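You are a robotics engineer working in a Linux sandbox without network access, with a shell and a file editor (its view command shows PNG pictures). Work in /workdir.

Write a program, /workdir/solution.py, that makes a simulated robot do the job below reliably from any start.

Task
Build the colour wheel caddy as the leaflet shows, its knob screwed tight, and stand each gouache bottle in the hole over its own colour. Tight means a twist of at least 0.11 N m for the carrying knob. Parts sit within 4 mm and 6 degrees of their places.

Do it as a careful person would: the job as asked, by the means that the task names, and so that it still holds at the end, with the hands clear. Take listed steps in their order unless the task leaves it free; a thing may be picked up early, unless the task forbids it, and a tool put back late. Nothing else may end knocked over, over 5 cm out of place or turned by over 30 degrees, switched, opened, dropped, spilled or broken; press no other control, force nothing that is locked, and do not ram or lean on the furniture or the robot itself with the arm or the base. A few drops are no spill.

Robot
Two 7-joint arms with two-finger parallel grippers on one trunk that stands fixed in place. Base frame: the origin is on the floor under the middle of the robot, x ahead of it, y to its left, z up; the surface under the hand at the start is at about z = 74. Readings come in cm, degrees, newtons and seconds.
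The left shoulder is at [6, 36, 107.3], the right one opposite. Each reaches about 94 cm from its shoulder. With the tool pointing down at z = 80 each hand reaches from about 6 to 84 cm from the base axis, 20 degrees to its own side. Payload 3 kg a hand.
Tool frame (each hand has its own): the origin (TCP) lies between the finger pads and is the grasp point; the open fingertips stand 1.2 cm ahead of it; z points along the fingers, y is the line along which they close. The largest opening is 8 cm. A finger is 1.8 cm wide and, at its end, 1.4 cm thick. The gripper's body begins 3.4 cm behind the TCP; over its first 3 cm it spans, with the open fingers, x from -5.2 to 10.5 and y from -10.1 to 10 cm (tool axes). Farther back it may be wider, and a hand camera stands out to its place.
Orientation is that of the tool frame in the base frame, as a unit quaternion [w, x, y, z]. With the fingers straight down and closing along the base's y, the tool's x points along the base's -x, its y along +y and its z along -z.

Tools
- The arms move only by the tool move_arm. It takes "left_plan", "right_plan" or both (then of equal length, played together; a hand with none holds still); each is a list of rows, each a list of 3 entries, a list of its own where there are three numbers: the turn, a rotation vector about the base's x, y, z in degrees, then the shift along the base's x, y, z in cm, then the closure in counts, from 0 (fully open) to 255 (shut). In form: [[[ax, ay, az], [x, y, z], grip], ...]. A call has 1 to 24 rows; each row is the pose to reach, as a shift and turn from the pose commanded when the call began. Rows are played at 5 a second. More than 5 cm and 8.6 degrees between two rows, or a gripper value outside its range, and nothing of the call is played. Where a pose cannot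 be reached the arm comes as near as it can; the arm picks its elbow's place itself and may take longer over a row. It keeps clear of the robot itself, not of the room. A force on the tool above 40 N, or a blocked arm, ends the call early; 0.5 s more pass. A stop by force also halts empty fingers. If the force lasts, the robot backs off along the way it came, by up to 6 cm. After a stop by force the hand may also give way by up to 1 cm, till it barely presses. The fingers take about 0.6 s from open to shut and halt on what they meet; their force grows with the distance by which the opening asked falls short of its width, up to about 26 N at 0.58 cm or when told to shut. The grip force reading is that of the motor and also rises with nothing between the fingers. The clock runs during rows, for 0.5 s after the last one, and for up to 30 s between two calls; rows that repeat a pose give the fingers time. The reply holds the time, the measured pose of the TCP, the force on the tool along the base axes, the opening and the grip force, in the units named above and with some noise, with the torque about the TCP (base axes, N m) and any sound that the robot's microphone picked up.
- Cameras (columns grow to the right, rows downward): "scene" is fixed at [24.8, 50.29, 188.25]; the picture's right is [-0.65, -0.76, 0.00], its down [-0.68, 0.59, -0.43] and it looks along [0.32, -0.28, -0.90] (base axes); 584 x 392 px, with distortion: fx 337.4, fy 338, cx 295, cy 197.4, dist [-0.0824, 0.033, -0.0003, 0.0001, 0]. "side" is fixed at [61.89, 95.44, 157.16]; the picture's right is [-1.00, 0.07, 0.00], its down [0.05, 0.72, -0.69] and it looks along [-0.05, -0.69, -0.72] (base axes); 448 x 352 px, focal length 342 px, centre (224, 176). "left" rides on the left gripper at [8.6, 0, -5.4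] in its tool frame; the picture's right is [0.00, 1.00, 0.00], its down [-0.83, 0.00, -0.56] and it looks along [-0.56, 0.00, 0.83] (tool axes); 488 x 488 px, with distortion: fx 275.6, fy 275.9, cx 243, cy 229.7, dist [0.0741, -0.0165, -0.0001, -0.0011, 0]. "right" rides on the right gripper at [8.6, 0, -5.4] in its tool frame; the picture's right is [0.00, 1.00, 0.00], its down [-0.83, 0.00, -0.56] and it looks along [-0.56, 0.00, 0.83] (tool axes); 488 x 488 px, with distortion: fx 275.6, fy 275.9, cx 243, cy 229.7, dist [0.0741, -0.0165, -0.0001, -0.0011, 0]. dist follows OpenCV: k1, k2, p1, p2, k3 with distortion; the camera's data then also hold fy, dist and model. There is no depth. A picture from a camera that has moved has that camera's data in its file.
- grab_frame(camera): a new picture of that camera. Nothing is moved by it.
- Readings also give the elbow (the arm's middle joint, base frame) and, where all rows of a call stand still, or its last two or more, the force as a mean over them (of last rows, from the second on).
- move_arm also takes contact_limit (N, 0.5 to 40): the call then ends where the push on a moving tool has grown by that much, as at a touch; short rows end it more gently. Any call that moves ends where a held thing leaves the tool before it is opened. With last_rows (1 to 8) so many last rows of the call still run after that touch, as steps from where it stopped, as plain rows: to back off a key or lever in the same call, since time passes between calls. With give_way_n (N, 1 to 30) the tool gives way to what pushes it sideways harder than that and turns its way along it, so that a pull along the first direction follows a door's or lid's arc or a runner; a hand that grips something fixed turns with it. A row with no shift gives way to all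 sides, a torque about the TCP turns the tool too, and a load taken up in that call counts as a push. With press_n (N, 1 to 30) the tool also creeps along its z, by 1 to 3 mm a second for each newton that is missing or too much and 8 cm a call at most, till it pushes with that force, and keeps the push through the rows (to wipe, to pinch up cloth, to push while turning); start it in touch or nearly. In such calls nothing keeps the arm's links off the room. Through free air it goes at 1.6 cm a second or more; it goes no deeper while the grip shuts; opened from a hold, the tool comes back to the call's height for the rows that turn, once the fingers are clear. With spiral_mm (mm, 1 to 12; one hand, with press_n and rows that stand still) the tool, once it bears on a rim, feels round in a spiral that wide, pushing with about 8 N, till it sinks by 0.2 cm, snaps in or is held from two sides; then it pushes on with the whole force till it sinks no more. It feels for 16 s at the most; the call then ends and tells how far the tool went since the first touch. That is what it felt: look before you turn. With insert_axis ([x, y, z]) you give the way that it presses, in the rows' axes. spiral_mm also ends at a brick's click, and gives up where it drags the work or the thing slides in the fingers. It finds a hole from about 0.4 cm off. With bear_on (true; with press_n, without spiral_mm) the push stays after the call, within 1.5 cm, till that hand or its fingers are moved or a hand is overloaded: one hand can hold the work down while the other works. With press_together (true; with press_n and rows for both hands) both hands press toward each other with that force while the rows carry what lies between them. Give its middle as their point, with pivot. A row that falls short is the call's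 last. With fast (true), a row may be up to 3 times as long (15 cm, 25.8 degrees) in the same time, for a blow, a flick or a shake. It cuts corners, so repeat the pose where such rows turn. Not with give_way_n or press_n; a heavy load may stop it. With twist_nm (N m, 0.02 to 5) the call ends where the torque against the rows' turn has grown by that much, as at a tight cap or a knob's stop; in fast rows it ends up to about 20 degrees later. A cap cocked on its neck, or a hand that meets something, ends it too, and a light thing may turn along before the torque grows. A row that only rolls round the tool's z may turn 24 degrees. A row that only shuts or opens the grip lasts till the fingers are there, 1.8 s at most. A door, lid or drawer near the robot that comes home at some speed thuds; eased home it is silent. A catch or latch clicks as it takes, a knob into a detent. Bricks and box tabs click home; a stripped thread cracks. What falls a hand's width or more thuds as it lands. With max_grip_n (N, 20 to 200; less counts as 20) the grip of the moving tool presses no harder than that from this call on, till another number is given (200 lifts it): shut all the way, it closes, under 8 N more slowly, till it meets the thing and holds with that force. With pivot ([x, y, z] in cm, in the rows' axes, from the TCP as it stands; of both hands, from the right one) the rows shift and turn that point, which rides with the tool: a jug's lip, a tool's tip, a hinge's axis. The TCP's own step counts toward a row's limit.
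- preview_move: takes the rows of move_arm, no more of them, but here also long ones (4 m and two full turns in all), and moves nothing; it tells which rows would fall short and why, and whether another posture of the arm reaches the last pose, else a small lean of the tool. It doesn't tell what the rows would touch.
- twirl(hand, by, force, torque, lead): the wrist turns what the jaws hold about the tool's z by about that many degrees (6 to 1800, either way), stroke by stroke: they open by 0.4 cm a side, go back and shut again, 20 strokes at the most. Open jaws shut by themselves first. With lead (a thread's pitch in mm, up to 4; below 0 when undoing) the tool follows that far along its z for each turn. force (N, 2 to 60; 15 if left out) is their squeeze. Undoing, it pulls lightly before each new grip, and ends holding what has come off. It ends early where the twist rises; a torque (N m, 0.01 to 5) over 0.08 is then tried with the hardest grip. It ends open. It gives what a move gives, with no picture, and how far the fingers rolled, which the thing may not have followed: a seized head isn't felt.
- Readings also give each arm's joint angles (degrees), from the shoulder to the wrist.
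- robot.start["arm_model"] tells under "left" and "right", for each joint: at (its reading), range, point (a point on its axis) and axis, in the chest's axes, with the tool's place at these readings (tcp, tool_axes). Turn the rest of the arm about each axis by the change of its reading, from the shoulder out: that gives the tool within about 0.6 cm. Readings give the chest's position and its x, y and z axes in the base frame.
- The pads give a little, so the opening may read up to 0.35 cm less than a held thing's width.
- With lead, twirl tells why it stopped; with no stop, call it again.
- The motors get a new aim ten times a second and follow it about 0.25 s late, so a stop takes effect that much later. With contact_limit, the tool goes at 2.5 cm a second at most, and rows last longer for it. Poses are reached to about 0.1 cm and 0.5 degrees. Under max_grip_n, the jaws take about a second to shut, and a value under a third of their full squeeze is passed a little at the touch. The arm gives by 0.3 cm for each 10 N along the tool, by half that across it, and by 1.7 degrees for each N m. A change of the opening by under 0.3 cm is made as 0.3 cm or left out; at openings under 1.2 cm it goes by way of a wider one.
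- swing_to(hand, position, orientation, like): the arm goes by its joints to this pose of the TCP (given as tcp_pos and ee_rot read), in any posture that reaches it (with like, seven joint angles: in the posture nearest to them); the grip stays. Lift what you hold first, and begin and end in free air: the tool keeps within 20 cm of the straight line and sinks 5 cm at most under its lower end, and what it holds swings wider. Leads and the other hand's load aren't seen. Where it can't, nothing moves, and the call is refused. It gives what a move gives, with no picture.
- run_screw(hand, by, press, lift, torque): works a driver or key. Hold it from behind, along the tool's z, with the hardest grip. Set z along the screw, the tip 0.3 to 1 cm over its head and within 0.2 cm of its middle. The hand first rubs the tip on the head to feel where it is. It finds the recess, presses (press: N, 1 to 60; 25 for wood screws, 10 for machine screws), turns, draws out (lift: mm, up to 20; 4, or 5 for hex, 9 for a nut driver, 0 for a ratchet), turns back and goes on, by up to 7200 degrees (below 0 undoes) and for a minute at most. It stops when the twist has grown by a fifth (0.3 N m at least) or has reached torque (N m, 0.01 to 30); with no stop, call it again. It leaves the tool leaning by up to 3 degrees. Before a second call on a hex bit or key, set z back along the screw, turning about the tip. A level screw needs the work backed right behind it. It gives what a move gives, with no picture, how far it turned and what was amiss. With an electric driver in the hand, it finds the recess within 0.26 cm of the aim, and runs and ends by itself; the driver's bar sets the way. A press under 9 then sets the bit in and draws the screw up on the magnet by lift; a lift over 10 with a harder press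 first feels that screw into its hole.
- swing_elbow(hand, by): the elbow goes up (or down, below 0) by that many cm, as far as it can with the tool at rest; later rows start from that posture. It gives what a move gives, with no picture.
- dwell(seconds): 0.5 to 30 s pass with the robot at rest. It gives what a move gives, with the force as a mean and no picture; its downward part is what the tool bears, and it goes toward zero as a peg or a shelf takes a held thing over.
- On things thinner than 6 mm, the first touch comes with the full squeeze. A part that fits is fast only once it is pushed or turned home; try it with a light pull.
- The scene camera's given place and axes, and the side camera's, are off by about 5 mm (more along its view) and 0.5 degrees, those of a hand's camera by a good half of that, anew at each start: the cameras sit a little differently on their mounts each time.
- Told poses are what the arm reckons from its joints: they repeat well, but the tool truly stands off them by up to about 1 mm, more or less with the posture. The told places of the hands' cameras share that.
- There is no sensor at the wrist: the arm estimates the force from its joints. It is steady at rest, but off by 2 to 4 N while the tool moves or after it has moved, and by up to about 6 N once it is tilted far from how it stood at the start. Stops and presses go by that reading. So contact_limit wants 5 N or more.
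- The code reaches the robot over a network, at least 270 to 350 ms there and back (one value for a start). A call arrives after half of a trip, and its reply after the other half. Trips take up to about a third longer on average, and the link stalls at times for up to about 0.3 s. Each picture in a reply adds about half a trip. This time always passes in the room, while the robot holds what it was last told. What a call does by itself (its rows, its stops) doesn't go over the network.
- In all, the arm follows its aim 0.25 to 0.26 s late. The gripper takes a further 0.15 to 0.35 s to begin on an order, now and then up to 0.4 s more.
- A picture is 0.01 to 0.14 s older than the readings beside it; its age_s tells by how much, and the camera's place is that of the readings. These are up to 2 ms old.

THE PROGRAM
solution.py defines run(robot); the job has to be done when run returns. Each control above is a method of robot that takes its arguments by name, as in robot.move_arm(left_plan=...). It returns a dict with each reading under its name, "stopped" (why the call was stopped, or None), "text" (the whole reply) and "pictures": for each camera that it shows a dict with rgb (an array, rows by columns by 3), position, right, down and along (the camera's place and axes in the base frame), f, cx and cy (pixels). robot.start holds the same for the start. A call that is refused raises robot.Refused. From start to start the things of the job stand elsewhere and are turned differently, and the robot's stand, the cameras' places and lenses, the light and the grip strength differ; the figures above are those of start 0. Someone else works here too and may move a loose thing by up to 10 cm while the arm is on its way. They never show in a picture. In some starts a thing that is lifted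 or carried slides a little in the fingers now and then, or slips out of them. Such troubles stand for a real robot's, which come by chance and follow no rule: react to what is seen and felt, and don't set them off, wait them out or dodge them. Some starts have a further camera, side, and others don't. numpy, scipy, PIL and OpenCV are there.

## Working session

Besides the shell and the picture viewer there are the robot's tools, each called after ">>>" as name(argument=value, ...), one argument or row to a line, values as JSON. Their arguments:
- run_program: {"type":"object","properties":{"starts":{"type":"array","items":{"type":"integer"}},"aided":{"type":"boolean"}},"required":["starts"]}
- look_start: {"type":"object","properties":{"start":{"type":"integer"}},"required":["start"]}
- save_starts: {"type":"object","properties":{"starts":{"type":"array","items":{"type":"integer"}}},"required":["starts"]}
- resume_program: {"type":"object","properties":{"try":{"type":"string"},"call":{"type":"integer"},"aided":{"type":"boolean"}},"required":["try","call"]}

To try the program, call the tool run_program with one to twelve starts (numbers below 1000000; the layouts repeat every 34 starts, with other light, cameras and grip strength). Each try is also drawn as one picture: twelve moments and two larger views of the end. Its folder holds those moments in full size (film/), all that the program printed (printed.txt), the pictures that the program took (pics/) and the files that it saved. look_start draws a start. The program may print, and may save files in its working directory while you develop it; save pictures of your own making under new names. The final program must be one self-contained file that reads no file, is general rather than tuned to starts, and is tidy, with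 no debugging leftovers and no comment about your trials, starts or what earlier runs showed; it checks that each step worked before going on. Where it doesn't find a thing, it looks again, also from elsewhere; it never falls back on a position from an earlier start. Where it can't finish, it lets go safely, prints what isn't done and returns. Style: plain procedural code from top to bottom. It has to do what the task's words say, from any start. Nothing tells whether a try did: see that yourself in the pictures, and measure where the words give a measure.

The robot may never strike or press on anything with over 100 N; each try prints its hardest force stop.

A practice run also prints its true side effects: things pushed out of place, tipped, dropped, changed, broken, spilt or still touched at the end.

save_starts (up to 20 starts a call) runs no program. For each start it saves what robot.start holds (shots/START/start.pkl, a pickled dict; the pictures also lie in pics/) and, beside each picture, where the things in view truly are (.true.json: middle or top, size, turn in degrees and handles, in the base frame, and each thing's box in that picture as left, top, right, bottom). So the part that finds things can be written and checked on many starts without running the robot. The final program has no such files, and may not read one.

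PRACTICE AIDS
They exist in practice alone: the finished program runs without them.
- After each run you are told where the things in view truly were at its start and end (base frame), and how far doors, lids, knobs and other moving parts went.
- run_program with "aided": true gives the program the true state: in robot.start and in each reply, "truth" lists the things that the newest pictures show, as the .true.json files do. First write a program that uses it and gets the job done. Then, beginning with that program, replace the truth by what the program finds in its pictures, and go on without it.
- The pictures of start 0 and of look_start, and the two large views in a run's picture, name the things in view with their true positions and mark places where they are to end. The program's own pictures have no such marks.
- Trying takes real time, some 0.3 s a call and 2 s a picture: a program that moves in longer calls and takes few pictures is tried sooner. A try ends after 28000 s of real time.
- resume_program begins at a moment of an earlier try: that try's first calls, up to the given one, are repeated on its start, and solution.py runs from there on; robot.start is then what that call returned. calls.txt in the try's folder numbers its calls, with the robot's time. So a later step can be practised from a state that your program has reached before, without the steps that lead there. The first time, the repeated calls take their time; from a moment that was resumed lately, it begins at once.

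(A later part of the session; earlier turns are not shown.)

```bash
cd /workdir && ls && wc -l src/* && cat build.py && cat dbg.py && cat src/a_head.py
```

```text
build.py
cal.pkl
cam.py
dbg.py
exp
lay.py
mont.py
off.py
pics
runs
shots
solution.py
src
start0
sv.py
t1.py
t10.py
t2.py
t3.py
t4.py
t5.py
t6.py
t7.py
t8.py
t9.py
truth.py
v
  160 src/a_head.py
  179 src/b_vision.py
  374 src/c_find.py
  262 src/d_arm.py
  192 src/e_stock.py
  364 src/f_handle.py
   14 src/g_run.py
 1545 total
import glob,sys
src=''.join(open(f).read() for f in sorted(glob.glob('/workdir/src/*.py')))
if 'final' in sys.argv:
    src='\n'.join(l for l in src.split('\n') if not l.endswith('#D'))
else:
    d=open('/workdir/dbg.py').read()
    if len(sys.argv)>1: d=d.replace('RESUME = None','RESUME = %r'%sys.argv[1])
    src+=d
compile(src,'solution.py','exec'); open('/workdir/solution.py','w').write(src); print(len(src.split('\n')),'lines')

# ---- development aids
import pickle, time, os
np.set_printoptions(precision=2, suppress=True, linewidth=200)
DBG = dict(n=0, log=None, truth=[], dumps=0, t0=time.time())
RESUME = None


def note(*a, brief=0, count=0, loud=0):
    if DBG["log"] is None:
        DBG["log"] = open("log.txt", "w", buffering=1)
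    r = state.get("reading", {})
    if brief or count:
        DBG["n"] += 1
    if brief:
        h = a[1].get("hand") or DBG.get("hand", "left")
        a = (*a, *[x for h in HANDS if norm(np.array(r[h + "_tcp_pos"]) - park_place(h)) > 2 for x in (h[0], r[h + "_tcp_pos"], "F", r.get(h + "_mean force", r[h + "_wrist_force"]), "w", r[h + "_gripper_width"])], "STOP " + str(r["stopped"]) if r["stopped"] else "",
             {k: v for k, v in r.items() if not k.startswith(("left_", "right_", "chest", "left joints", "right joints")) and k not in ("t", "text", "truth", "pictures", "stopped")} or "")
    line = "%4d t%6.1f r%4.0f " % (DBG["n"], r.get("t", 0), time.time() - DBG["t0"]) + " ".join(str(x) for x in a).replace("np.float64", "").replace("np.int64", "").replace("array", "")
    DBG["log"].write(line + "\n")
    if loud > 1:
        print(line)


def truth_error(t):
    c = [x for x in DBG["truth"] if t["kind"] in x["name"]]
    if not c:
        return ""
    m = middle(t) + state["scale"] * {"plate": 0.5, "base": 2.6}.get(t["kind"], 0) * t["R"][:, 2]
    x = min(c, key=lambda x: norm(m - x["centre"]))
    return "TRUE[%s e%s tilt %.1f/%s]" % (x["name"].split()[0], m - x["centre"], tilt(t), x["tilt"])


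def small(v):
    if isinstance(v, dict) and "image" in v:
        return dict({k: x for k, x in v.items() if k not in ("mask", "masked")}, image=np.round(v["image"]).astype(np.uint8))
    return type(v)(small(x) for x in v) if isinstance(v, (list, tuple)) else v


def dump(tag, data):
    DBG["dumps"] += 1
    pickle.dump((small(data), {k: v for k, v in state.items() if k not in ("robot", "cloth")}, DBG["truth"]), open("d_%s_%04d.pkl" % (tag, DBG["n"]), "wb"))


def checkpoint(tag):
    note("CHECKPOINT", tag)
    pickle.dump(({k: (np.float16(v) if k == "cloth" else v) for k, v in state.items() if k != "robot"}, DBG["n"]), open("c_%04d.pkl" % DBG["n"], "wb"))


def resume(robot):
    grab = robot.grab_frame
    DBG["truth"] = robot.start.get("truth", [])

    def spy(**k):
        r = grab(**k)
        new = r.get("truth", [])
        DBG["truth"] = new + [x for x in DBG["truth"] if not any(x["name"] == y["name"] and ("pillar" not in x["name"] or norm(np.array(x["centre"]) - y["centre"]) < 3) for y in new)]
        return r
    robot.grab_frame = spy
    if RESUME:
        st, DBG["n"] = pickle.load(open(RESUME, "rb"))
        state.update(st, cloth=np.float32(st["cloth"]))
    return RESUME
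"""Build the colour wheel caddy and stand each gouache bottle over its own colour.

Lengths are in cm and angles in degrees. A thing is a dict with its kind, its
origin "c" and its axes "R" (z runs along its own upright axis).
"""
import cv2
import numpy as np
from scipy.optimize import linear_sum_assignment
from scipy.spatial.transform import Rotation

UP = np.array([0.0, 0.0, 1.0])
HANDS = ("left", "right")
SIDE = {"left": 1, "right": -1}
TOOL_DOWN = np.diag([-1.0, 1.0, -1.0])
STRAIGHT_ELBOW, LINK_RADIUS, RELEASE_SLACK = 38, 6.5, 0.9
CAMERA_AT = np.array([8.6, 0.0, -5.4])
CAMERA_AXES = np.array([[0, 1, 0], [-0.8281, 0, -0.5607], [-0.5607, 0, 0.8281]])

# The hues of the base's sectors, anticlockwise from above, and the leaflet's two steps of bottles.
HUE = {"red": 3, "orange": 24, "yellow": 50, "green": 117, "teal": 185, "blue": 228, "purple": 263, "pink": 326}
BOTTLE_STEPS = (("green", "yellow", "orange", "red"), ("pink", "purple", "blue", "teal"))
PILLARS = ("pillar 1", "pillar 2", "pillar 3", "pillar 4")
SLOTS = (*PILLARS, "plate", "knob", *BOTTLE_STEPS[0], *BOTTLE_STEPS[1])

# Nominal sizes; one common scale is measured on the base.
BASE_APOTHEM, PLATE_APOTHEM = 10.5, 9.1
BOTTLE_RING, PIN_RING = 6.774, 3.39
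BASE_THICK, PLATE_THICK, BOARD_THICK = 2.2, 0.6, 0.6
POCKET_DEPTH, PEG, PILLAR_BODY, BOSS = 0.8, 0.8, 4.0, 1.6
BOARD_HALF, LEAFLET_HALF, LEAFLET_TALL, LEAFLET_LEAN, DESK_HEIGHT = (17.0, 40.0), 21.0, 29.7, 22.5, 74.0
HOLDERS_AT, HOLDERS_HALF = np.array([-12.35, 26.2, 0]), np.array([1.7, 9.9, 1.25])
# Each kind as a stack of cylinders (from, to, radius) along its z, and the rims (z, radius) that show.
STACK = {"pillar": [(0, 0.8, 0.36), (0.8, 4.8, 0.75), (4.8, 5.6, 0.36)],
         "bottle": [(0, 7.2, 1.58), (7.2, 10.0, 1.27)],
         "knob": [(0, 3.95, 1.07), (3.95, 6.15, 1.72), (6.15, 6.5, 1.3)],
         "plate": [(-0.6, 0, 9.5), (0, 1.6, 1.59)],
         "base": [(-2.2, 0, 11.0), (0, 7.4, 0.36)],
         "board": [], "leaflet": []}
RIMS = {"pillar": [(0, 0.3), (0.8, 0.75), (4.8, 0.75), (5.6, 0.3)],
        "bottle": [(0.05, 1.58), (1.1, 1.58), (4.25, 1.58), (7.6, 1.27), (10.0, 1.27), (10.0, 0.89)],
        "knob": [(0, 1.07), (6.5, 1.3)]}

# The part of the desk that is searched, as a grid.
CELL = 0.2
GRID = np.stack(np.meshgrid(np.arange(22, 112, CELL), np.arange(-78, 76, CELL), [0.0], indexing="ij"), -1)[:, :, 0]

state = {}


# ---------------------------------------------------------------- geometry

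def norm(v):
    return np.linalg.norm(v, axis=-1)


def unit(v):
    v = np.asarray(v, float)
    return v / np.maximum(norm(v), 1e-9)[..., None]


def flat(v):
    return np.asarray(v, float) * [1, 1, 0]


def polar(radius, angle):
    a = np.radians(angle)
    return np.stack([radius * np.cos(a), radius * np.sin(a), 0 * (radius * a)], -1)


def heading(v):
    return np.degrees(np.arctan2(v[..., 1], v[..., 0]))


def wrap(angle, period=360):
    return (angle + period / 2) % period - period / 2


def turn(vector):
    return Rotation.from_rotvec(np.radians(vector)).as_matrix()


def turn_vector(R):
    return np.degrees(Rotation.from_matrix(R).as_rotvec())


def angle_between(a, b):
    return np.degrees(np.arccos(np.clip((unit(a) * unit(b)).sum(-1), -1, 1)))


def turn_onto(a, b):
    """The shortest turn that takes direction a to direction b."""
    return turn(unit(np.cross(a, b)) * angle_between(a, b))


def tool_axes(yaw, pitch=0):
    """Fingers down; a positive pitch points them toward the hand camera's side."""
    return turn([0, 0, yaw]) @ turn([0, pitch, 0]) @ TOOL_DOWN


def make(kind, c, R=None, **more):
    return dict(kind=kind, c=np.array(c, float), R=np.eye(3) if R is None else R, **more)


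def point_on(thing, local):
    return thing["c"] + state["scale"] * np.asarray(local, float) @ thing["R"].T


def length(kind):
    return STACK[kind][-1][1]


def middle(thing):
    return point_on(thing, [0, 0, length(thing["kind"]) / 2 if thing["kind"] in RIMS else 0])


def lying(kind, centre, yaw, rise=0):
    R = turn([0, 0, yaw]) @ turn([0, 90 - rise, 0])
    return make(kind, centre - state["scale"] * length(kind) / 2 * R[:, 2], R)


def tilt(thing):
    return angle_between(thing["R"][:, 2], UP)


def cylinders(thing):
    s = state["scale"]
    return [(point_on(thing, [0, 0, a]), thing["R"][:, 2], (b - a) * s, r * s) for a, b, r in STACK[thing["kind"]]]


def solids_of(things, but=None):
    return [c for t in things if t is not but for c in cylinders(t)]


def cylinder_distance(points, foot, axis, height, radius):
    p = points - foot
    a = p @ axis
    out = np.sqrt(np.maximum((p * p).sum(-1) - a * a, 0)) - radius
    a = np.abs(a - height / 2) - height / 2
    return np.hypot(np.maximum(a, 0), np.maximum(out, 0)) + np.minimum(np.maximum(a, out), 0)


def box_distance(points, centre, R, half):
    d = np.abs((points - centre) @ R) - half
    return norm(np.maximum(d, 0)) + np.minimum(d.max(-1), 0)


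def hidden(points, eye, solids, slack):
    """Which points lie behind one of the cylinders, each shrunk by the slack."""
    out = np.zeros(len(points), bool)
    ray = eye - points
    for foot, axis, height, radius in solids:
        p = points - foot
        a, da = p @ axis, ray @ axis + 1e-9
        t1, t2 = (slack - a) / da, (height - slack - a) / da
        lo, hi = np.maximum(np.minimum(t1, t2), 0), np.minimum(np.maximum(t1, t2), 1)
        p, d = p - a[:, None] * axis, ray - da[:, None] * axis
        t = np.clip(-(p * d).sum(1) / ((d * d).sum(1) + 1e-9), lo, hi)
        out |= (lo < hi) & (norm(p + t[:, None] * d) < radius - slack)
    return out
```

```bash
cd /workdir && cat src/b_vision.py src/c_find.py
```

```text
# ---------------------------------------------------------------- pictures

def make_view(picture, hand, width):
    axes = np.array([picture["right"], picture["down"], picture["along"]], float)
    R = Rotation.from_matrix(axes.T @ CAMERA_AXES).as_matrix()
    image = cv2.GaussianBlur(picture["rgb"].astype(np.float32), (0, 0), 0.7)
    return dict(hand=hand, width=width, R=R, P=np.array(picture["position"]) - R @ CAMERA_AT, image=image,
                f=np.array([picture["f"], picture.get("fy", picture["f"])]),
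                centre=np.array([picture["cx"], picture["cy"]]), dist=np.array(picture.get("dist", np.zeros(5))))


def camera(view, eye=None):
    """The camera's place and axes, with the correction of its mount."""
    eye = state["eye"][view["hand"]] if eye is None else eye
    return view["P"] + view["R"] @ (CAMERA_AT + eye[:3]), CAMERA_AXES @ (view["R"] @ turn(eye[3:])).T


def project(view, points, eye=None):
    origin, axes = camera(view, eye)
    p = (points - origin) @ axes.T
    z = np.maximum(p[..., 2], 1e-3)
    x, y = p[..., 0] / z, p[..., 1] / z
    k1, k2, p1, p2, k3 = view["dist"]
    r2 = np.minimum(x * x + y * y, 2.5)
    g = 1 + r2 * (k1 + r2 * (k2 + r2 * k3))
    u = x * g + 2 * p1 * x * y + p2 * (r2 + 2 * x * x)
    v = y * g + 2 * p2 * x * y + p1 * (r2 + 2 * y * y)
    return np.clip(np.stack([u, v], -1) * view["f"] + view["centre"], -5000, 5000)


def sample(image, uv, how=cv2.INTER_LINEAR):
    if not len(uv):
        return np.zeros(uv.shape[:-1] + image.shape[2:], image.dtype)
    grid = uv.astype(np.float32).reshape(len(uv), -1, 2)
    return cv2.remap(image, grid, None, how).reshape(uv.shape[:-1] + image.shape[2:])


def open_part(view):
    """The part of a picture that the hand itself does not cover."""
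    known = state["calibrated"][view["hand"]]
    if view.get("masked") != known:
        mask = np.zeros(view["image"].shape[:2], np.float32)
        mask[3:445, 3:-3] = 1
        grow, gap = (0.15 if known else 0.7), view["width"] / 2
        for side in (-1, 1):
            corners = [(x * (wide + grow), side * y, z) for z, wide, thick in ((1.1 + grow, 0.9, 1.4), (-3.7, 1.1, 2.7))
                       for x in (-1, 1) for y in (gap - grow, gap + thick + grow)]
            hull = cv2.convexHull(project(view, view["P"] + np.array(corners) @ view["R"].T).astype(np.int32))
            cv2.fillConvexPoly(mask, hull, 0)
        view["mask"], view["masked"] = mask, known
    return view["mask"]


def sees(view, points, solids=()):
    shown = sample(open_part(view), project(view, points)) > 0.99
    return shown & ~hidden(points, camera(view)[0], solids, -0.08)


# ---------------------------------------------------------------- fitting outlines to pictures

def circle(centre, radius, count):
    angles = np.arange(count) * 360 / count
    return np.asarray(centre) + polar(radius, angles), polar(1, angles + 90)


def line(a, b, count):
    a, b = np.asarray(a, float), np.asarray(b, float)
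    return a + ((np.arange(count) + 0.5) / count)[:, None] * (b - a), np.tile(unit(b - a), (count, 1))


def octagon(apothem, z):
    corners = polar(apothem / np.cos(np.pi / 8), np.arange(9) * 45 - 22.5) + z * UP
    return [line(a, b, 8) for a, b in zip(corners, corners[1:])]


def outline(kind, eye):
    """Points and tangents of the edges that show from an eye, both in the thing's own frame."""
    if kind == "base":
        parts = octagon(BASE_APOTHEM, 0) + [circle([0, 0, 0], 4.365, 32)]
        parts += [line(polar(4.6, a), polar(11.2, a), 8) for a in np.arange(8) * 45 + 22.5]
        parts += [circle(c, 1.641, 12) for c in polar(BOTTLE_RING, np.arange(8) * 45)]
        parts += [circle(c, 0.404, 10) for c in polar(PIN_RING, np.arange(4) * 90 + 45)]
    elif kind == "plate":
        parts = octagon(PLATE_APOTHEM, 0) + [circle([0, 0, BOSS], 1.59, 20), circle([0, 0, BOSS], 0.433, 10)]
        parts += [circle(c, 1.67, 16) for c in polar(BOTTLE_RING, np.arange(8) * 45)]
        parts += [circle(c, 0.46, 10) for c in polar(PIN_RING, np.arange(4) * 90 + 45)]
    elif kind == "board":
        corners = np.array([[1, 1, 0], [-1, 1, 0], [-1, -1, 0], [1, -1, 0], [1, 1, 0]]) * [*BOARD_HALF, 0]
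        parts = [line(a, b, int(norm(b - a))) for a, b in zip(corners, corners[1:])]
    elif kind == "leaflet":
        corners = np.array([[0, 1, 1], [0, 1, 0], [0, -1, 0], [0, -1, 1]]) * [0, LEAFLET_HALF, LEAFLET_TALL]
        parts = [line(a, b, 40) for a, b in zip(corners / state["scale"], corners[1:] / state["scale"])]
    else:
        parts = [circle([0, 0, z], r, int(8 + 10 * r)) for z, r in RIMS[kind]]
        away = norm(flat(eye))
        for a, b, r in STACK[kind]:
            if away > r:
                spread = np.degrees(np.arccos(r / away))
                for side in polar(r, heading(eye) + np.array([-spread, spread])):
                    parts.append(line(side + (a + 0.15) * UP, side + (b - 0.15) * UP, int(1 + 2.5 * (b - a))))
    points, tangents = (np.concatenate(p) for p in zip(*parts))
    own = [(a * UP, UP, b - a, r) for a, b, r in STACK[kind]]
    keep = ~hidden(points, eye, own, 0.02)
    return points[keep], tangents[keep]


def find_edges(view, points, tangents, reach, eye=None):
    """For each outline point the nearest clear edge across it: its pixel, the normal and a weight."""
    uv = project(view, points, eye)
    along = unit(project(view, points + 0.01 * tangents, eye) - uv)
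    across = along[:, ::-1] * [-1, 1]
    steps = np.arange(-reach - 1.5, reach + 1.51, 0.5)
    grid = uv[:, None] + steps[:, None] * across[:, None]
    strip = sum(sample(view["image"], grid + k * along[:, None], cv2.INTER_CUBIC) for k in (-1.2, 0, 1.2)) / 3
    slope, steps = norm(strip[:, 2:] - strip[:, :-2]), steps[2:-2]
    mid = slope[:, 1:-1]
    peaks = mid * (mid >= slope[:, 2:]) * (mid > slope[:, :-2])
    best = (np.sqrt(peaks) * np.exp(-0.5 * (steps / (0.7 * reach)) ** 2)).argmax(1)
    rows = np.arange(len(points))
    a, b, c = slope[rows, best], slope[rows, best + 1], slope[rows, best + 2]
    offset = steps[best] + np.clip(0.25 * (a - c) / (a - 2 * b + c - 1e-9), -0.5, 0.5)
    weight = np.clip((peaks[rows, best] - 2) / 8, 0, 1)
    return uv + offset[:, None] * across, across, weight, offset


def visible_outline(thing, view, solids):
    eye = (camera(view)[0] - thing["c"]) @ thing["R"] / state["scale"]
    points, tangents = outline(thing["kind"], eye)
    keep = sees(view, point_on(thing, points), solids)
    return points[keep], tangents[keep]


def fit(thing, views, shift, twist, reaches, solids=(), scale=0, mount=0):
    """Pull a thing's outline onto the edges in the views.

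    shift and twist tell how far it may be off along and about the base's axes; scale and mount
    do so for the common scale and the camera's mount. The result's "score" is the share of its
    outline that lies on edges.
    """
    hand = views[0]["hand"]
    spread = np.r_[np.ones(3) * shift, np.ones(3) * twist, scale, np.ones(6) * mount]
    free = np.flatnonzero(spread)
    pivot = (middle(thing) - thing["c"]) @ thing["R"] / state["scale"]
    start, scale0, eye0 = middle(thing), state["scale"], state["eye"][hand]
    x = np.zeros(13)

    def posed(x):
        R, s = turn(x[3:6]) @ thing["R"], scale0 + x[6]
        return start + x[:3] - s * R @ pivot, R, s, (eye0 + x[7:] if np.any(mount) else None)

    def misses(x, found):
        c, R, s, eye = posed(x)
        return np.concatenate([((project(v, c + s * p @ R.T, eye) - uv) * n).sum(1) for v, p, uv, n, _ in found])

    result = dict(thing, score=0.0, seen=0)
    for reach in reaches:
        found = []
        for view in views:
            points, tangents = visible_outline(result, view, solids)
            if len(points) > 3:
                uv, normal, weight, _ = find_edges(view, point_on(result, points), tangents @ result["R"].T, reach)
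                found.append((view, points, uv, normal, weight))
        if not found:
            return dict(result, score=0.0, seen=0)
        strength = np.concatenate([f[4] for f in found])
        miss = misses(x, found)
        J = np.stack([(misses(x + 1e-3 * np.eye(13)[i], found) - miss) * 1e3 for i in free], 1)
        prior, step = np.diag(4 / spread[free] ** 2), np.zeros(len(free))
        for _ in range(6):
            w = strength / (1 + ((miss + J @ step) / (reach / 3)) ** 2) ** 2
            step = -np.linalg.solve(J.T @ (J * w[:, None]) + prior, J.T @ (w * miss) + prior @ x[free])
        x[free] += step
        c, R, state["scale"], eye = posed(x)
        if eye is not None:
            state["eye"][hand] = eye
        result = dict(thing, c=c, R=R, seen=len(miss), score=np.mean(strength * np.exp(-(miss + J @ step) ** 2)))
    return result


# ---------------------------------------------------------------- plan views

def plan_view(view, z, cells):
    """A picture as it falls on the level z within a window of the grid, and the trust in each cell."""
    points = GRID[cells][2::5, 2::5] + z * UP
    size = GRID[cells].shape[1::-1]
    uv = cv2.resize(project(view, points).astype(np.float32), size)
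    steep = cv2.resize(np.maximum(unit(camera(view)[0] - points)[..., 2], 0).astype(np.float32), size)
    shown = cv2.erode(sample(open_part(view), uv), np.ones((3, 3))) > 0.99
    return sample(view["image"], uv), shown * steep ** 3


def window(centre, reach):
    lo = np.clip((centre[:2] - reach - GRID[0, 0, :2]) / CELL, 0, np.array(GRID.shape[:2]) - 10).astype(int) // 5 * 5
    hi = np.minimum(lo + int(2 * reach / CELL) // 5 * 5, np.array(GRID.shape[:2]) // 5 * 5)
    return slice(lo[0], hi[0]), slice(lo[1], hi[1])


def view_window(view):
    origin, axes = camera(view)
    return window(origin + 10 * unit(flat(axes[2])), 36)


def fuse(views, z, feature):
    """The mean over the views of a feature of their plan views at the level z."""
    total, trust = None, np.full(GRID.shape[:2], 0.05, np.float32)
    for view in views:
        cells = view_window(view)
        image, weight = plan_view(view, z, cells)
        value = feature(image, view)
        if total is None:
            total = np.zeros(GRID.shape[:2] + value.shape[2:], value.dtype)
        total[cells] += (value.T * weight.T).T
        trust[cells] += weight
    return (total.T / trust.T).T


def edges(image, view=None):
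    """Edge strength from 0 to 1, with twice the angle of the edge's normal as its phase."""
    image = cv2.GaussianBlur(image, (0, 0), 0.6)
    g = (cv2.Sobel(image, -1, 0, 1) + 1j * cv2.Sobel(image, -1, 1, 0)) / 8
    square = g[..., 0] ** 2 + g[..., 1] ** 2 + g[..., 2] ** 2
    return (square / (np.abs(square) + 50)).astype(np.complex64)


def blur(field, width):
    if np.iscomplexobj(field):
        return blur(field.real, width) + 1j * blur(field.imag, width)
    return cv2.GaussianBlur(field, (0, 0), width / CELL)


def hue_of(rgb, hand):
    """Hue, saturation and value, with the camera's colour cast taken out."""
    balanced = (rgb / state["white"][hand]).astype(np.float32)
    return np.moveaxis(cv2.cvtColor(balanced.reshape(len(rgb), -1, 3), cv2.COLOR_RGB2HSV).reshape(rgb.shape), -1, 0)


def ramp(x, lo, hi):
    return np.clip((x - lo) / (hi - lo), 0, 1)


def likeness(rgb, hand, paint):
    """From 0 to 1, how much pixels look like a paint, the white of a label or the knob's navy."""
    hue, saturation, value = hue_of(rgb, hand)
    if paint == "white":
        return ramp(saturation, 0.4, 0.25)
    if paint == "wood":
        return ramp(np.abs(wrap(hue - 34)), 24, 16) * ramp(saturation, 0.18, 0.28) * ramp(saturation, 0.9, 0.8)
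    if paint == "navy":
        return ramp(value, 0.55, 0.4) * ramp(np.abs(wrap(hue - 245)), 75, 45) * ramp(saturation, 0.66, 0.56)
    off = np.abs(wrap(hue - HUE[paint]))
    if HUE[paint] < 60:
        return ramp(off, 18, 10) * ramp(saturation, 0.58, 0.72)
    return ramp(off, 28, 16) * ramp(saturation, 0.3, 0.45)


def respond(field, points, weights):
    """At each cell, the weighted sum of a field over offsets; complex fields match by phase."""
    cells = np.round(points[:, :2] / CELL).astype(int)
    half = np.abs(cells).max()
    kernel = np.zeros((2 * half + 1, 2 * half + 1), np.complex64)
    np.add.at(kernel, tuple((cells + half).T), weights)
    parts = [(field.real, kernel.real)] + [(field.imag, kernel.imag)] * np.iscomplexobj(field)
    return sum(cv2.filter2D(np.float32(f), -1, np.float32(k), borderType=cv2.BORDER_CONSTANT) for f, k in parts)


def edge_response(field, points, tangents):
    return respond(field, points, -np.exp(2j * np.radians(heading(tangents))) / len(points))


def paint_field(views, z, paint):
    return fuse(views, z, lambda image, view: np.float32(likeness(image, view["hand"], paint)))


def ring_response(views, height, radii):
    """How well rings of these radii show at a height over the desk or the board."""
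    points, tangents = (np.concatenate(p) for p in zip(*(circle([0, 0, 0], r * state["scale"], 32) for r in radii)))
    floor = ground(GRID)
    return sum((floor == z) * edge_response(fuse(views, z + height * state["scale"], edges), points, tangents)
               for z in np.unique(floor))


def patch(x0, x1, y0, y1):
    return np.array([(x, y, 0) for x in np.arange(x0, x1, CELL) for y in np.arange(y0, y1, CELL)])


def peaks(response, yaws, count, apart, allowed=True):
    """The best places of a response over some yaws, as (value, place, yaw)."""
    best, best_yaw = np.full(GRID.shape[:2], -9.0), np.zeros(GRID.shape[:2])
    for yaw in yaws:
        value = response(turn([0, 0, yaw]))
        best_yaw[value > best] = yaw
        best = np.maximum(best, value)
    best, found = np.where(allowed, best, -9.0), []
    for _ in range(count):
        i, j = np.unravel_index(best.argmax(), best.shape)
        found.append((best[i, j], GRID[i, j], best_yaw[i, j]))
        cv2.circle(best, (int(j), int(i)), int(apart / CELL), -9.0, -1)
    return found


def nearest_views(views, point, count):
    views = [v for v in views if sees(v, point + polar(2, np.arange(4) * 90.0)).sum() > 1]
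    return sorted(views, key=lambda v: norm(camera(v)[0] - point))[:count]


def best_fit(seeds, views, *how, **more):
    return max((fit(seed, views, *how, **more) for seed in seeds), key=lambda t: t["score"])


def seen_colours(views, points, solids=()):
    """For each view its hand and the colours of those points that it shows."""
    return [(v["hand"], sample(v["image"], project(v, points))[sees(v, points, solids)]) for v in views]


def mean_likeness(colours, paint):
    values = [likeness(rgb, hand, paint) for hand, rgb in colours if len(rgb)]
    return np.concatenate(values).mean() if values else 0.0


# ---------------------------------------------------------------- finding the base and the furniture

def find_base(views):
    def wheel_phase(image, view):
        hue, saturation, _ = hue_of(image, view["hand"])
        sector = np.interp(hue, [*HUE.values(), HUE["red"] + 360], np.arange(9), left=0)
        return (ramp(saturation, 0.25, 0.5) * np.exp(2j * np.pi * sector / 8)).astype(np.complex64)

    z = state["desk"] + BOARD_THICK + BASE_THICK
    field, ring = fuse(views, z, wheel_phase), patch(-10, 10, -10, 10)
    ring = ring[(norm(ring) > 4.5) & (norm(ring) < 10)]
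    phase = np.exp(1j * np.radians(heading(ring))) / len(ring)
    _, place, yaw = peaks(lambda R: respond(field, ring @ R.T, phase), np.arange(0, 360, 9), 1, 1)[0]
    views = nearest_views(views, place + z * UP, 6)
    if not views:
        return None
    seeds = [make("base", place + z * UP, turn([0, 0, yaw + more])) for more in (-12, 0, 12)]
    base = best_fit(seeds, views, 2, [0, 0, 10], (14, 10, 6, 4, 3))
    spots = [seen_colours(views, point_on(base, polar(9.4, 45 * k + np.array([-10.0, 0, 10])))) for k in range(8)]
    match = [np.mean([mean_likeness(spots[(k + n) % 8], paint) for k, paint in enumerate(HUE)]) for n in range(8)]
    return dict(base, R=turn([0, 0, 45 * np.argmax(match)]) @ base["R"]) if max(match) > 0.5 else None


def calibrate(hand, views, base, first):
    """Find the mount of a hand's camera and its colour cast from pictures of the base."""
    base = fit(base, views, 2, [0, 0, 5], (10, 6, 4, 2, 1.5, 1.5), scale=0.05 * first, mount=[0.5] * 3 + [0.6] * 3)
    state["calibrated"][hand] = True
    disc = seen_colours(views, point_on(base, polar(2, np.arange(16) * 22.5)))
    state["white"][hand] = np.percentile(np.concatenate([rgb for _, rgb in disc]), 65, axis=0)
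    return base


def find_furniture(views):
    """The board, the leaflet behind it, and the ends of the desk as seen from the board."""
    z = state["desk"] + BOARD_THICK
    field = fuse(views, z - BOARD_THICK / 2, edges)
    wide = blur(field, 0.3)
    points, tangents = outline("board", 100 * UP)
    _, place, yaw = peaks(lambda R: edge_response(wide, state["scale"] * points @ R.T, tangents @ R.T),
                          np.arange(-16, 16.1, 0.8), 1, 1)[0]
    board = fit(make("board", place + z * UP, turn([0, 0, yaw])), views, [1, 1, 0], [0, 0, 1], (6, 4, 3))
    state["board"] = board
    R, local = board["R"], (GRID - board["c"]) @ board["R"]
    foot, ends = line([0, -LEAFLET_HALF, 0], [0, LEAFLET_HALF, 0], 100), patch(-0.2, 0.3, -27, 27)
    ends, face = ends[np.abs(ends[:, 1]) > LEAFLET_HALF + 0.5], patch(0, 6, -LEAFLET_HALF, LEAFLET_HALF)
    response = (edge_response(wide, foot[0] @ R.T, foot[1] @ R.T) - 0.5 * respond(np.abs(wide), ends @ R.T, 1 / len(ends))
                + respond(np.abs(wide), face @ R.T, 1 / len(face)) - respond(np.abs(wide), -face @ R.T, 0.3 / len(face)))
    _, place, _ = peaks(lambda R: response, [0], 1, 1, local[..., 0] > state["scale"] * BOARD_HALF[0] + 0.8)[0]
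    leaflet = make("leaflet", place + state["desk"] * UP, R @ turn([0, LEAFLET_LEAN, 0]))
    state["leaflet"] = fit(leaflet, views, [1, 2, 0], [0, 3, 1], (12, 8, 4, 2))
    across = np.float32((-field * np.exp(-2j * np.radians(heading(R[:, 0])))).real)
    offsets, ends = np.arange(BOARD_HALF[1] + 8, 75, 0.25), []
    for side in (-1, 1):
        lines = board["c"] + np.arange(-35, 15)[:, None, None] * R[:, 0] + side * offsets[:, None] * R[:, 1]
        strength = np.percentile(on_grid(cv2.dilate(across, np.ones((3, 3))), lines), 45, axis=0)
        ends.append(side * offsets[np.argmax(np.r_[strength[:-1], 1] > 0.4)])
    state["desk ends"] = ends


def on_grid(field, points):
    return sample(field, (points[..., :2] - GRID[0, 0, :2])[..., ::-1] / CELL)


def ground(points):
    """The height of the desk or the board under some points."""
    local = np.abs((points - state["board"]["c"]) @ state["board"]["R"])
    return state["desk"] + BOARD_THICK * (local[..., :2] < state["scale"] * np.array(BOARD_HALF)).all(-1)


def leaflet_distance(points):
    leaflet = state["leaflet"]
    half = np.array([10, LEAFLET_HALF, LEAFLET_TALL / 2 + 3])
    return box_distance(points, leaflet["c"] + leaflet["R"] @ [10, 0, LEAFLET_TALL / 2 - 3], leaflet["R"], half)


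def free_cells(things, gap):
    """The cells of the desk that the leaflet and the known things leave free."""
    points = GRID[::2, ::2] + (state["desk"] + 1) * UP
    across = (points - state["board"]["c"]) @ state["board"]["R"][:, 1]
    free = (across > state["desk ends"][0] + 1) & (across < state["desk ends"][1] - 1) & (leaflet_distance(points) > 0.6)
    for foot, axis, height, radius in solids_of(things):
        free &= cylinder_distance(points - (points[..., 2:] - (foot + axis * height / 2)[2]) * UP, foot, axis, height, radius) > gap
    return cv2.resize(np.uint8(free), GRID.shape[1::-1], interpolation=cv2.INTER_NEAREST) > 0


def find_cloth(views, things):
    """A rough height map of the crumpled grey shirt with its green print."""
    def crumpled(image, view):
        e, grey = edges(image), ramp(hue_of(image, view["hand"])[1], 0.24, 0.14)
        return np.float32((blur(np.abs(e), 1) - np.abs(blur(e, 1))) * np.maximum(grey, likeness(image, view["hand"], "green")))

    field = blur(fuse(views, state["desk"] + 2.5, crumpled), 0.4) * free_cells(things, 0.3)
    disc = cv2.getStructuringElement(cv2.MORPH_ELLIPSE, (13, 13))
    mask = cv2.morphologyEx(np.uint8(field > max(0.42 * blur(field, 3).max(), 0.04)), cv2.MORPH_OPEN, disc)
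    count, labels, stats, _ = cv2.connectedComponentsWithStats(mask)
    heap = np.zeros_like(mask)
    if count > 1 and stats[1:, cv2.CC_STAT_AREA].max() * CELL ** 2 > 40:
        cells = np.argwhere(labels == 1 + stats[1:, cv2.CC_STAT_AREA].argmax())[:, ::-1]
        cv2.fillConvexPoly(heap, cv2.convexHull(np.int32(cells)), 1)
    state["cloth"] = np.float32(state["desk"] + np.minimum(1.2 * CELL * cv2.distanceTransform(heap, cv2.DIST_L2, 5), 10))


# ---------------------------------------------------------------- finding the loose things

def refine(seed, views, things, slack=0.6):
    """Fit a loose thing from a seed; one that stands upright keeps standing."""
    views = nearest_views(views, middle(seed), 6)
    if not views:
        return dict(seed, score=0.0, seen=0)
    twist = [1, 1, 5] if seed["kind"] == "plate" else 0 if abs(seed["R"][2, 2]) > 0.999 else 8
    reach = slack * views[0]["f"][0] / norm(camera(views[0])[0] - middle(seed))
    reaches = [r for r in (reach, 0.7 * reach, 0.45 * reach, 0.25 * reach) if r > 2.5] + [2.5, 2, 2]
    return fit(seed, views, slack, twist, reaches, solids_of(things))


def side_colours(thing, views, things, lo, hi):
    """The colours on the near side of a round thing between two heights along its axis."""
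    found = []
    for view in nearest_views(views, middle(thing), 6):
        facing = heading((camera(view)[0] - thing["c"]) @ thing["R"])
        radius = max(r for a, b, r in STACK[thing["kind"]] if a <= lo < b)
        local = (polar(radius, facing + np.array([-40.0, -20, 20, 40])) + np.linspace(lo, hi, 4)[:, None, None] * UP).reshape(-1, 3)
        keep = ~hidden(local, (camera(view)[0] - thing["c"]) @ thing["R"], [(a * UP, UP, b - a, r) for a, b, r in STACK[thing["kind"]]], 0.02)
        found += seen_colours([view], point_on(thing, local[keep]), solids_of(things))
    return found


def find_plate(views, things):
    z = state["desk"] + BOARD_THICK + PLATE_THICK
    field = fuse(views, z, edges)
    points, tangents = outline("plate", 100 * UP)
    spots = peaks(lambda R: edge_response(field, state["scale"] * points @ R.T, tangents @ R.T),
                  np.arange(0, 90, 3), 3, 5, free_cells(things, 5))
    seeds = [make("plate", place + z * UP, turn([0, 0, yaw + more])) for _, place, yaw in spots for more in (0, 45)]
    plate = max((refine(seed, views, things) for seed in seeds), key=lambda t: t["score"])
    return [plate] if plate["score"] > 0.55 else []


def find_standing_bottles(views, things):
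    response, found = ring_response(views, length("bottle"), (1.27, 0.89)), []
    for value, place, _ in peaks(lambda R: response, [0], 14, 2.5, free_cells(things, 1)):
        bottle = refine(make("bottle", place + ground(place) * UP), views, things + found, 0.4)
        cap = mean_likeness(side_colours(bottle, views, things + found, 8.3, 9.5), "white")
        if value > 0.25 and bottle["score"] > 0.5 and cap > 0.5 and abs(bottle["c"][2] - ground(bottle["c"])) < 0.9:
            found.append(bottle)
    return found


def find_lying_bottle(views, things, paint):
    field, scale = paint_field(views, state["desk"] + 2.6, paint), state["scale"]
    zones = [(patch(-4.9, -3.9, -1.2, 1.3), 1), (patch(-0.6, 2.2, -1.2, 1.3), 0.7), (patch(-3.5, -1.2, -1, 1.1), -0.7),
             (patch(-6.6, -5.8, -1.2, 1.3), -0.5), (patch(-5, 2, 2.2, 2.8), -0.4), (patch(-5, 2, -2.7, -2.1), -0.4)]
    points = scale * np.concatenate([p for p, _ in zones])
    weights = np.concatenate([np.full(len(p), w / len(p)) for p, w in zones])
    best = dict(merit=0)
    for value, place, yaw in peaks(lambda R: respond(field, points @ R.T, weights), np.arange(0, 360, 12), 4, 3, free_cells(things, 0.5)):
        if value < 0.25:
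            break
        seeds = [lying("bottle", place + (ground(place) + 1.58 * scale + 5 * np.sin(np.radians(rise))) * UP, yaw + more, rise)
                 for more, rise in ((0, 0), (-15, 5), (15, 5), (0, 14))]
        for bottle in (refine(seed, views, things, 0.9) for seed in seeds):
            foot = mean_likeness(side_colours(bottle, views, things, 0.3, 0.9), paint)
            label = mean_likeness(side_colours(bottle, views, things, 1.4, 3.6), "white")
            body = mean_likeness(side_colours(bottle, views, things, 4.6, 6.8), paint)
            merit = bottle["score"] * foot * min(label / 0.6, 1) * (1 + body)
            if merit > best["merit"]:
                best = dict(bottle, merit=merit)
    return [best] if best["merit"] > 0.25 else []


def find_knob(views, things):
    scale, seeds, allowed = state["scale"], [], free_cells(things, 0.5)
    for height in (2.2, 5.5):
        blurred = blur(paint_field(views, state["desk"] + height, "navy"), 1.2)
        for value, place, _ in peaks(lambda R: blurred, [0], 2, 5, allowed):
            foot = place + ground(place) * UP
            if value > 0.25 and height < 3:
                seeds += [lying("knob", foot + 1.5 * scale * UP - polar(0.9, yaw), yaw, 10) for yaw in np.arange(0, 360, 30.0)]
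            elif value > 0.25:
                seeds += [make("knob", foot), make("knob", foot + length("knob") * scale * UP, turn([180, 0, 0]))]
    best = dict(merit=0)
    for knob in (refine(seed, views, things, 0.9) for seed in seeds):
        merit = knob["score"] * mean_likeness(side_colours(knob, views, things, 0.4, 2) + side_colours(knob, views, things, 4.3, 5.8), "navy")
        if merit > best["merit"]:
            best = dict(knob, merit=merit)
    return [best] if best["merit"] > 0.3 else []


def find_pillars(views, things):
    """Whatever looks like a pillar, standing or lying, the likeliest first."""
    scale, allowed = state["scale"], free_cells(things, 0.7)
    sides, trust = np.zeros((2,) + GRID.shape[:2], np.float32), np.full(GRID.shape[:2], 0.1)
    for view in views:
        cells = view_window(view)
        points = GRID[cells] + (state["desk"] + 3) * UP
        across = np.cross(UP, unit(flat(points - camera(view)[0])))
        levels = [plan_view(view, state["desk"] + z, cells) for z in (1.9, 2.7, 3.5, 4.3)]
        weight = np.min([w for _, w in levels], axis=0)
        strength = np.zeros(GRID.shape[:2], np.float32)
        strength[cells] = (np.mean([edges(image) for image, _ in levels], axis=0) * np.exp(-2j * np.radians(heading(across)))).real
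        for k, side in enumerate((-1, 1)):
            sides[k][cells] += weight * on_grid(strength, points + side * 0.75 * scale * across)
        trust[cells] += weight
    wood = [blur(paint_field(views, state["desk"] + z, "wood"), 0.4) for z in (4.9, 1.2)]
    cues = [sides.mean(0) / trust, ring_response(views, 4.8, [0.75]), ring_response(views, 5.6, [0.33])]
    standing = np.cbrt(np.prod(np.maximum(cues, 0), axis=0)) * wood[0]
    seeds = [make("pillar", place + ground(place) * UP) for _, place, _ in peaks(lambda R: standing, [0], 18, 0.8, allowed)]
    field = fuse(views, state["desk"] + 1.1, edges)
    shape = lying("pillar", np.zeros(3), 0)
    points, tangents = outline("pillar", 100 * UP @ shape["R"])
    points, tangents = point_on(shape, points), tangents @ shape["R"].T
    board = state["board"]
    allowed &= box_distance((GRID + board["c"][2] * UP - board["c"]) @ board["R"], scale * HOLDERS_AT, np.eye(3), scale * HOLDERS_HALF) > 0.5
    spots = peaks(lambda R: edge_response(field, points @ R.T, tangents @ R.T) * wood[1], np.arange(0, 180, 10), 20, 1, allowed)
    seeds += [lying("pillar", place + (ground(place) + 0.75 * scale) * UP, yaw) for _, place, yaw in spots]
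    found = []
    for pillar in sorted((refine(seed, views, things, 0.4) for seed in seeds), key=lambda t: -t["score"]):
        if all(norm(middle(pillar) - middle(other)) > 2.5 for other in found):
            found.append(pillar)
    return found


def bottle_hue(bottle, views, things):
    """The hue of a bottle's paint, from its painted bands and, where it stands, the dot on its cap."""
    colours = side_colours(bottle, views, things, 0.3, 0.9) + side_colours(bottle, views, things, 4.6, 6.8)
    if tilt(bottle) < 30:
        colours += seen_colours(nearest_views(views, middle(bottle), 6), point_on(bottle, circle([0, 0, 10], 0.4, 12)[0]), solids_of(things))
    hue, saturation, _ = np.concatenate([hue_of(rgb, hand) for hand, rgb in colours if len(rgb)] + [np.zeros((3, 1))], axis=1)
    weight = ramp(saturation, 0.35, 0.55) + 1e-6
    centre = max(np.arange(0, 360, 4), key=lambda h: weight[np.abs(wrap(hue - h)) < 12].sum())
    off = wrap(hue - centre)
    return centre + np.average(off, weights=weight * (np.abs(off) < 16) + 1e-9)
```

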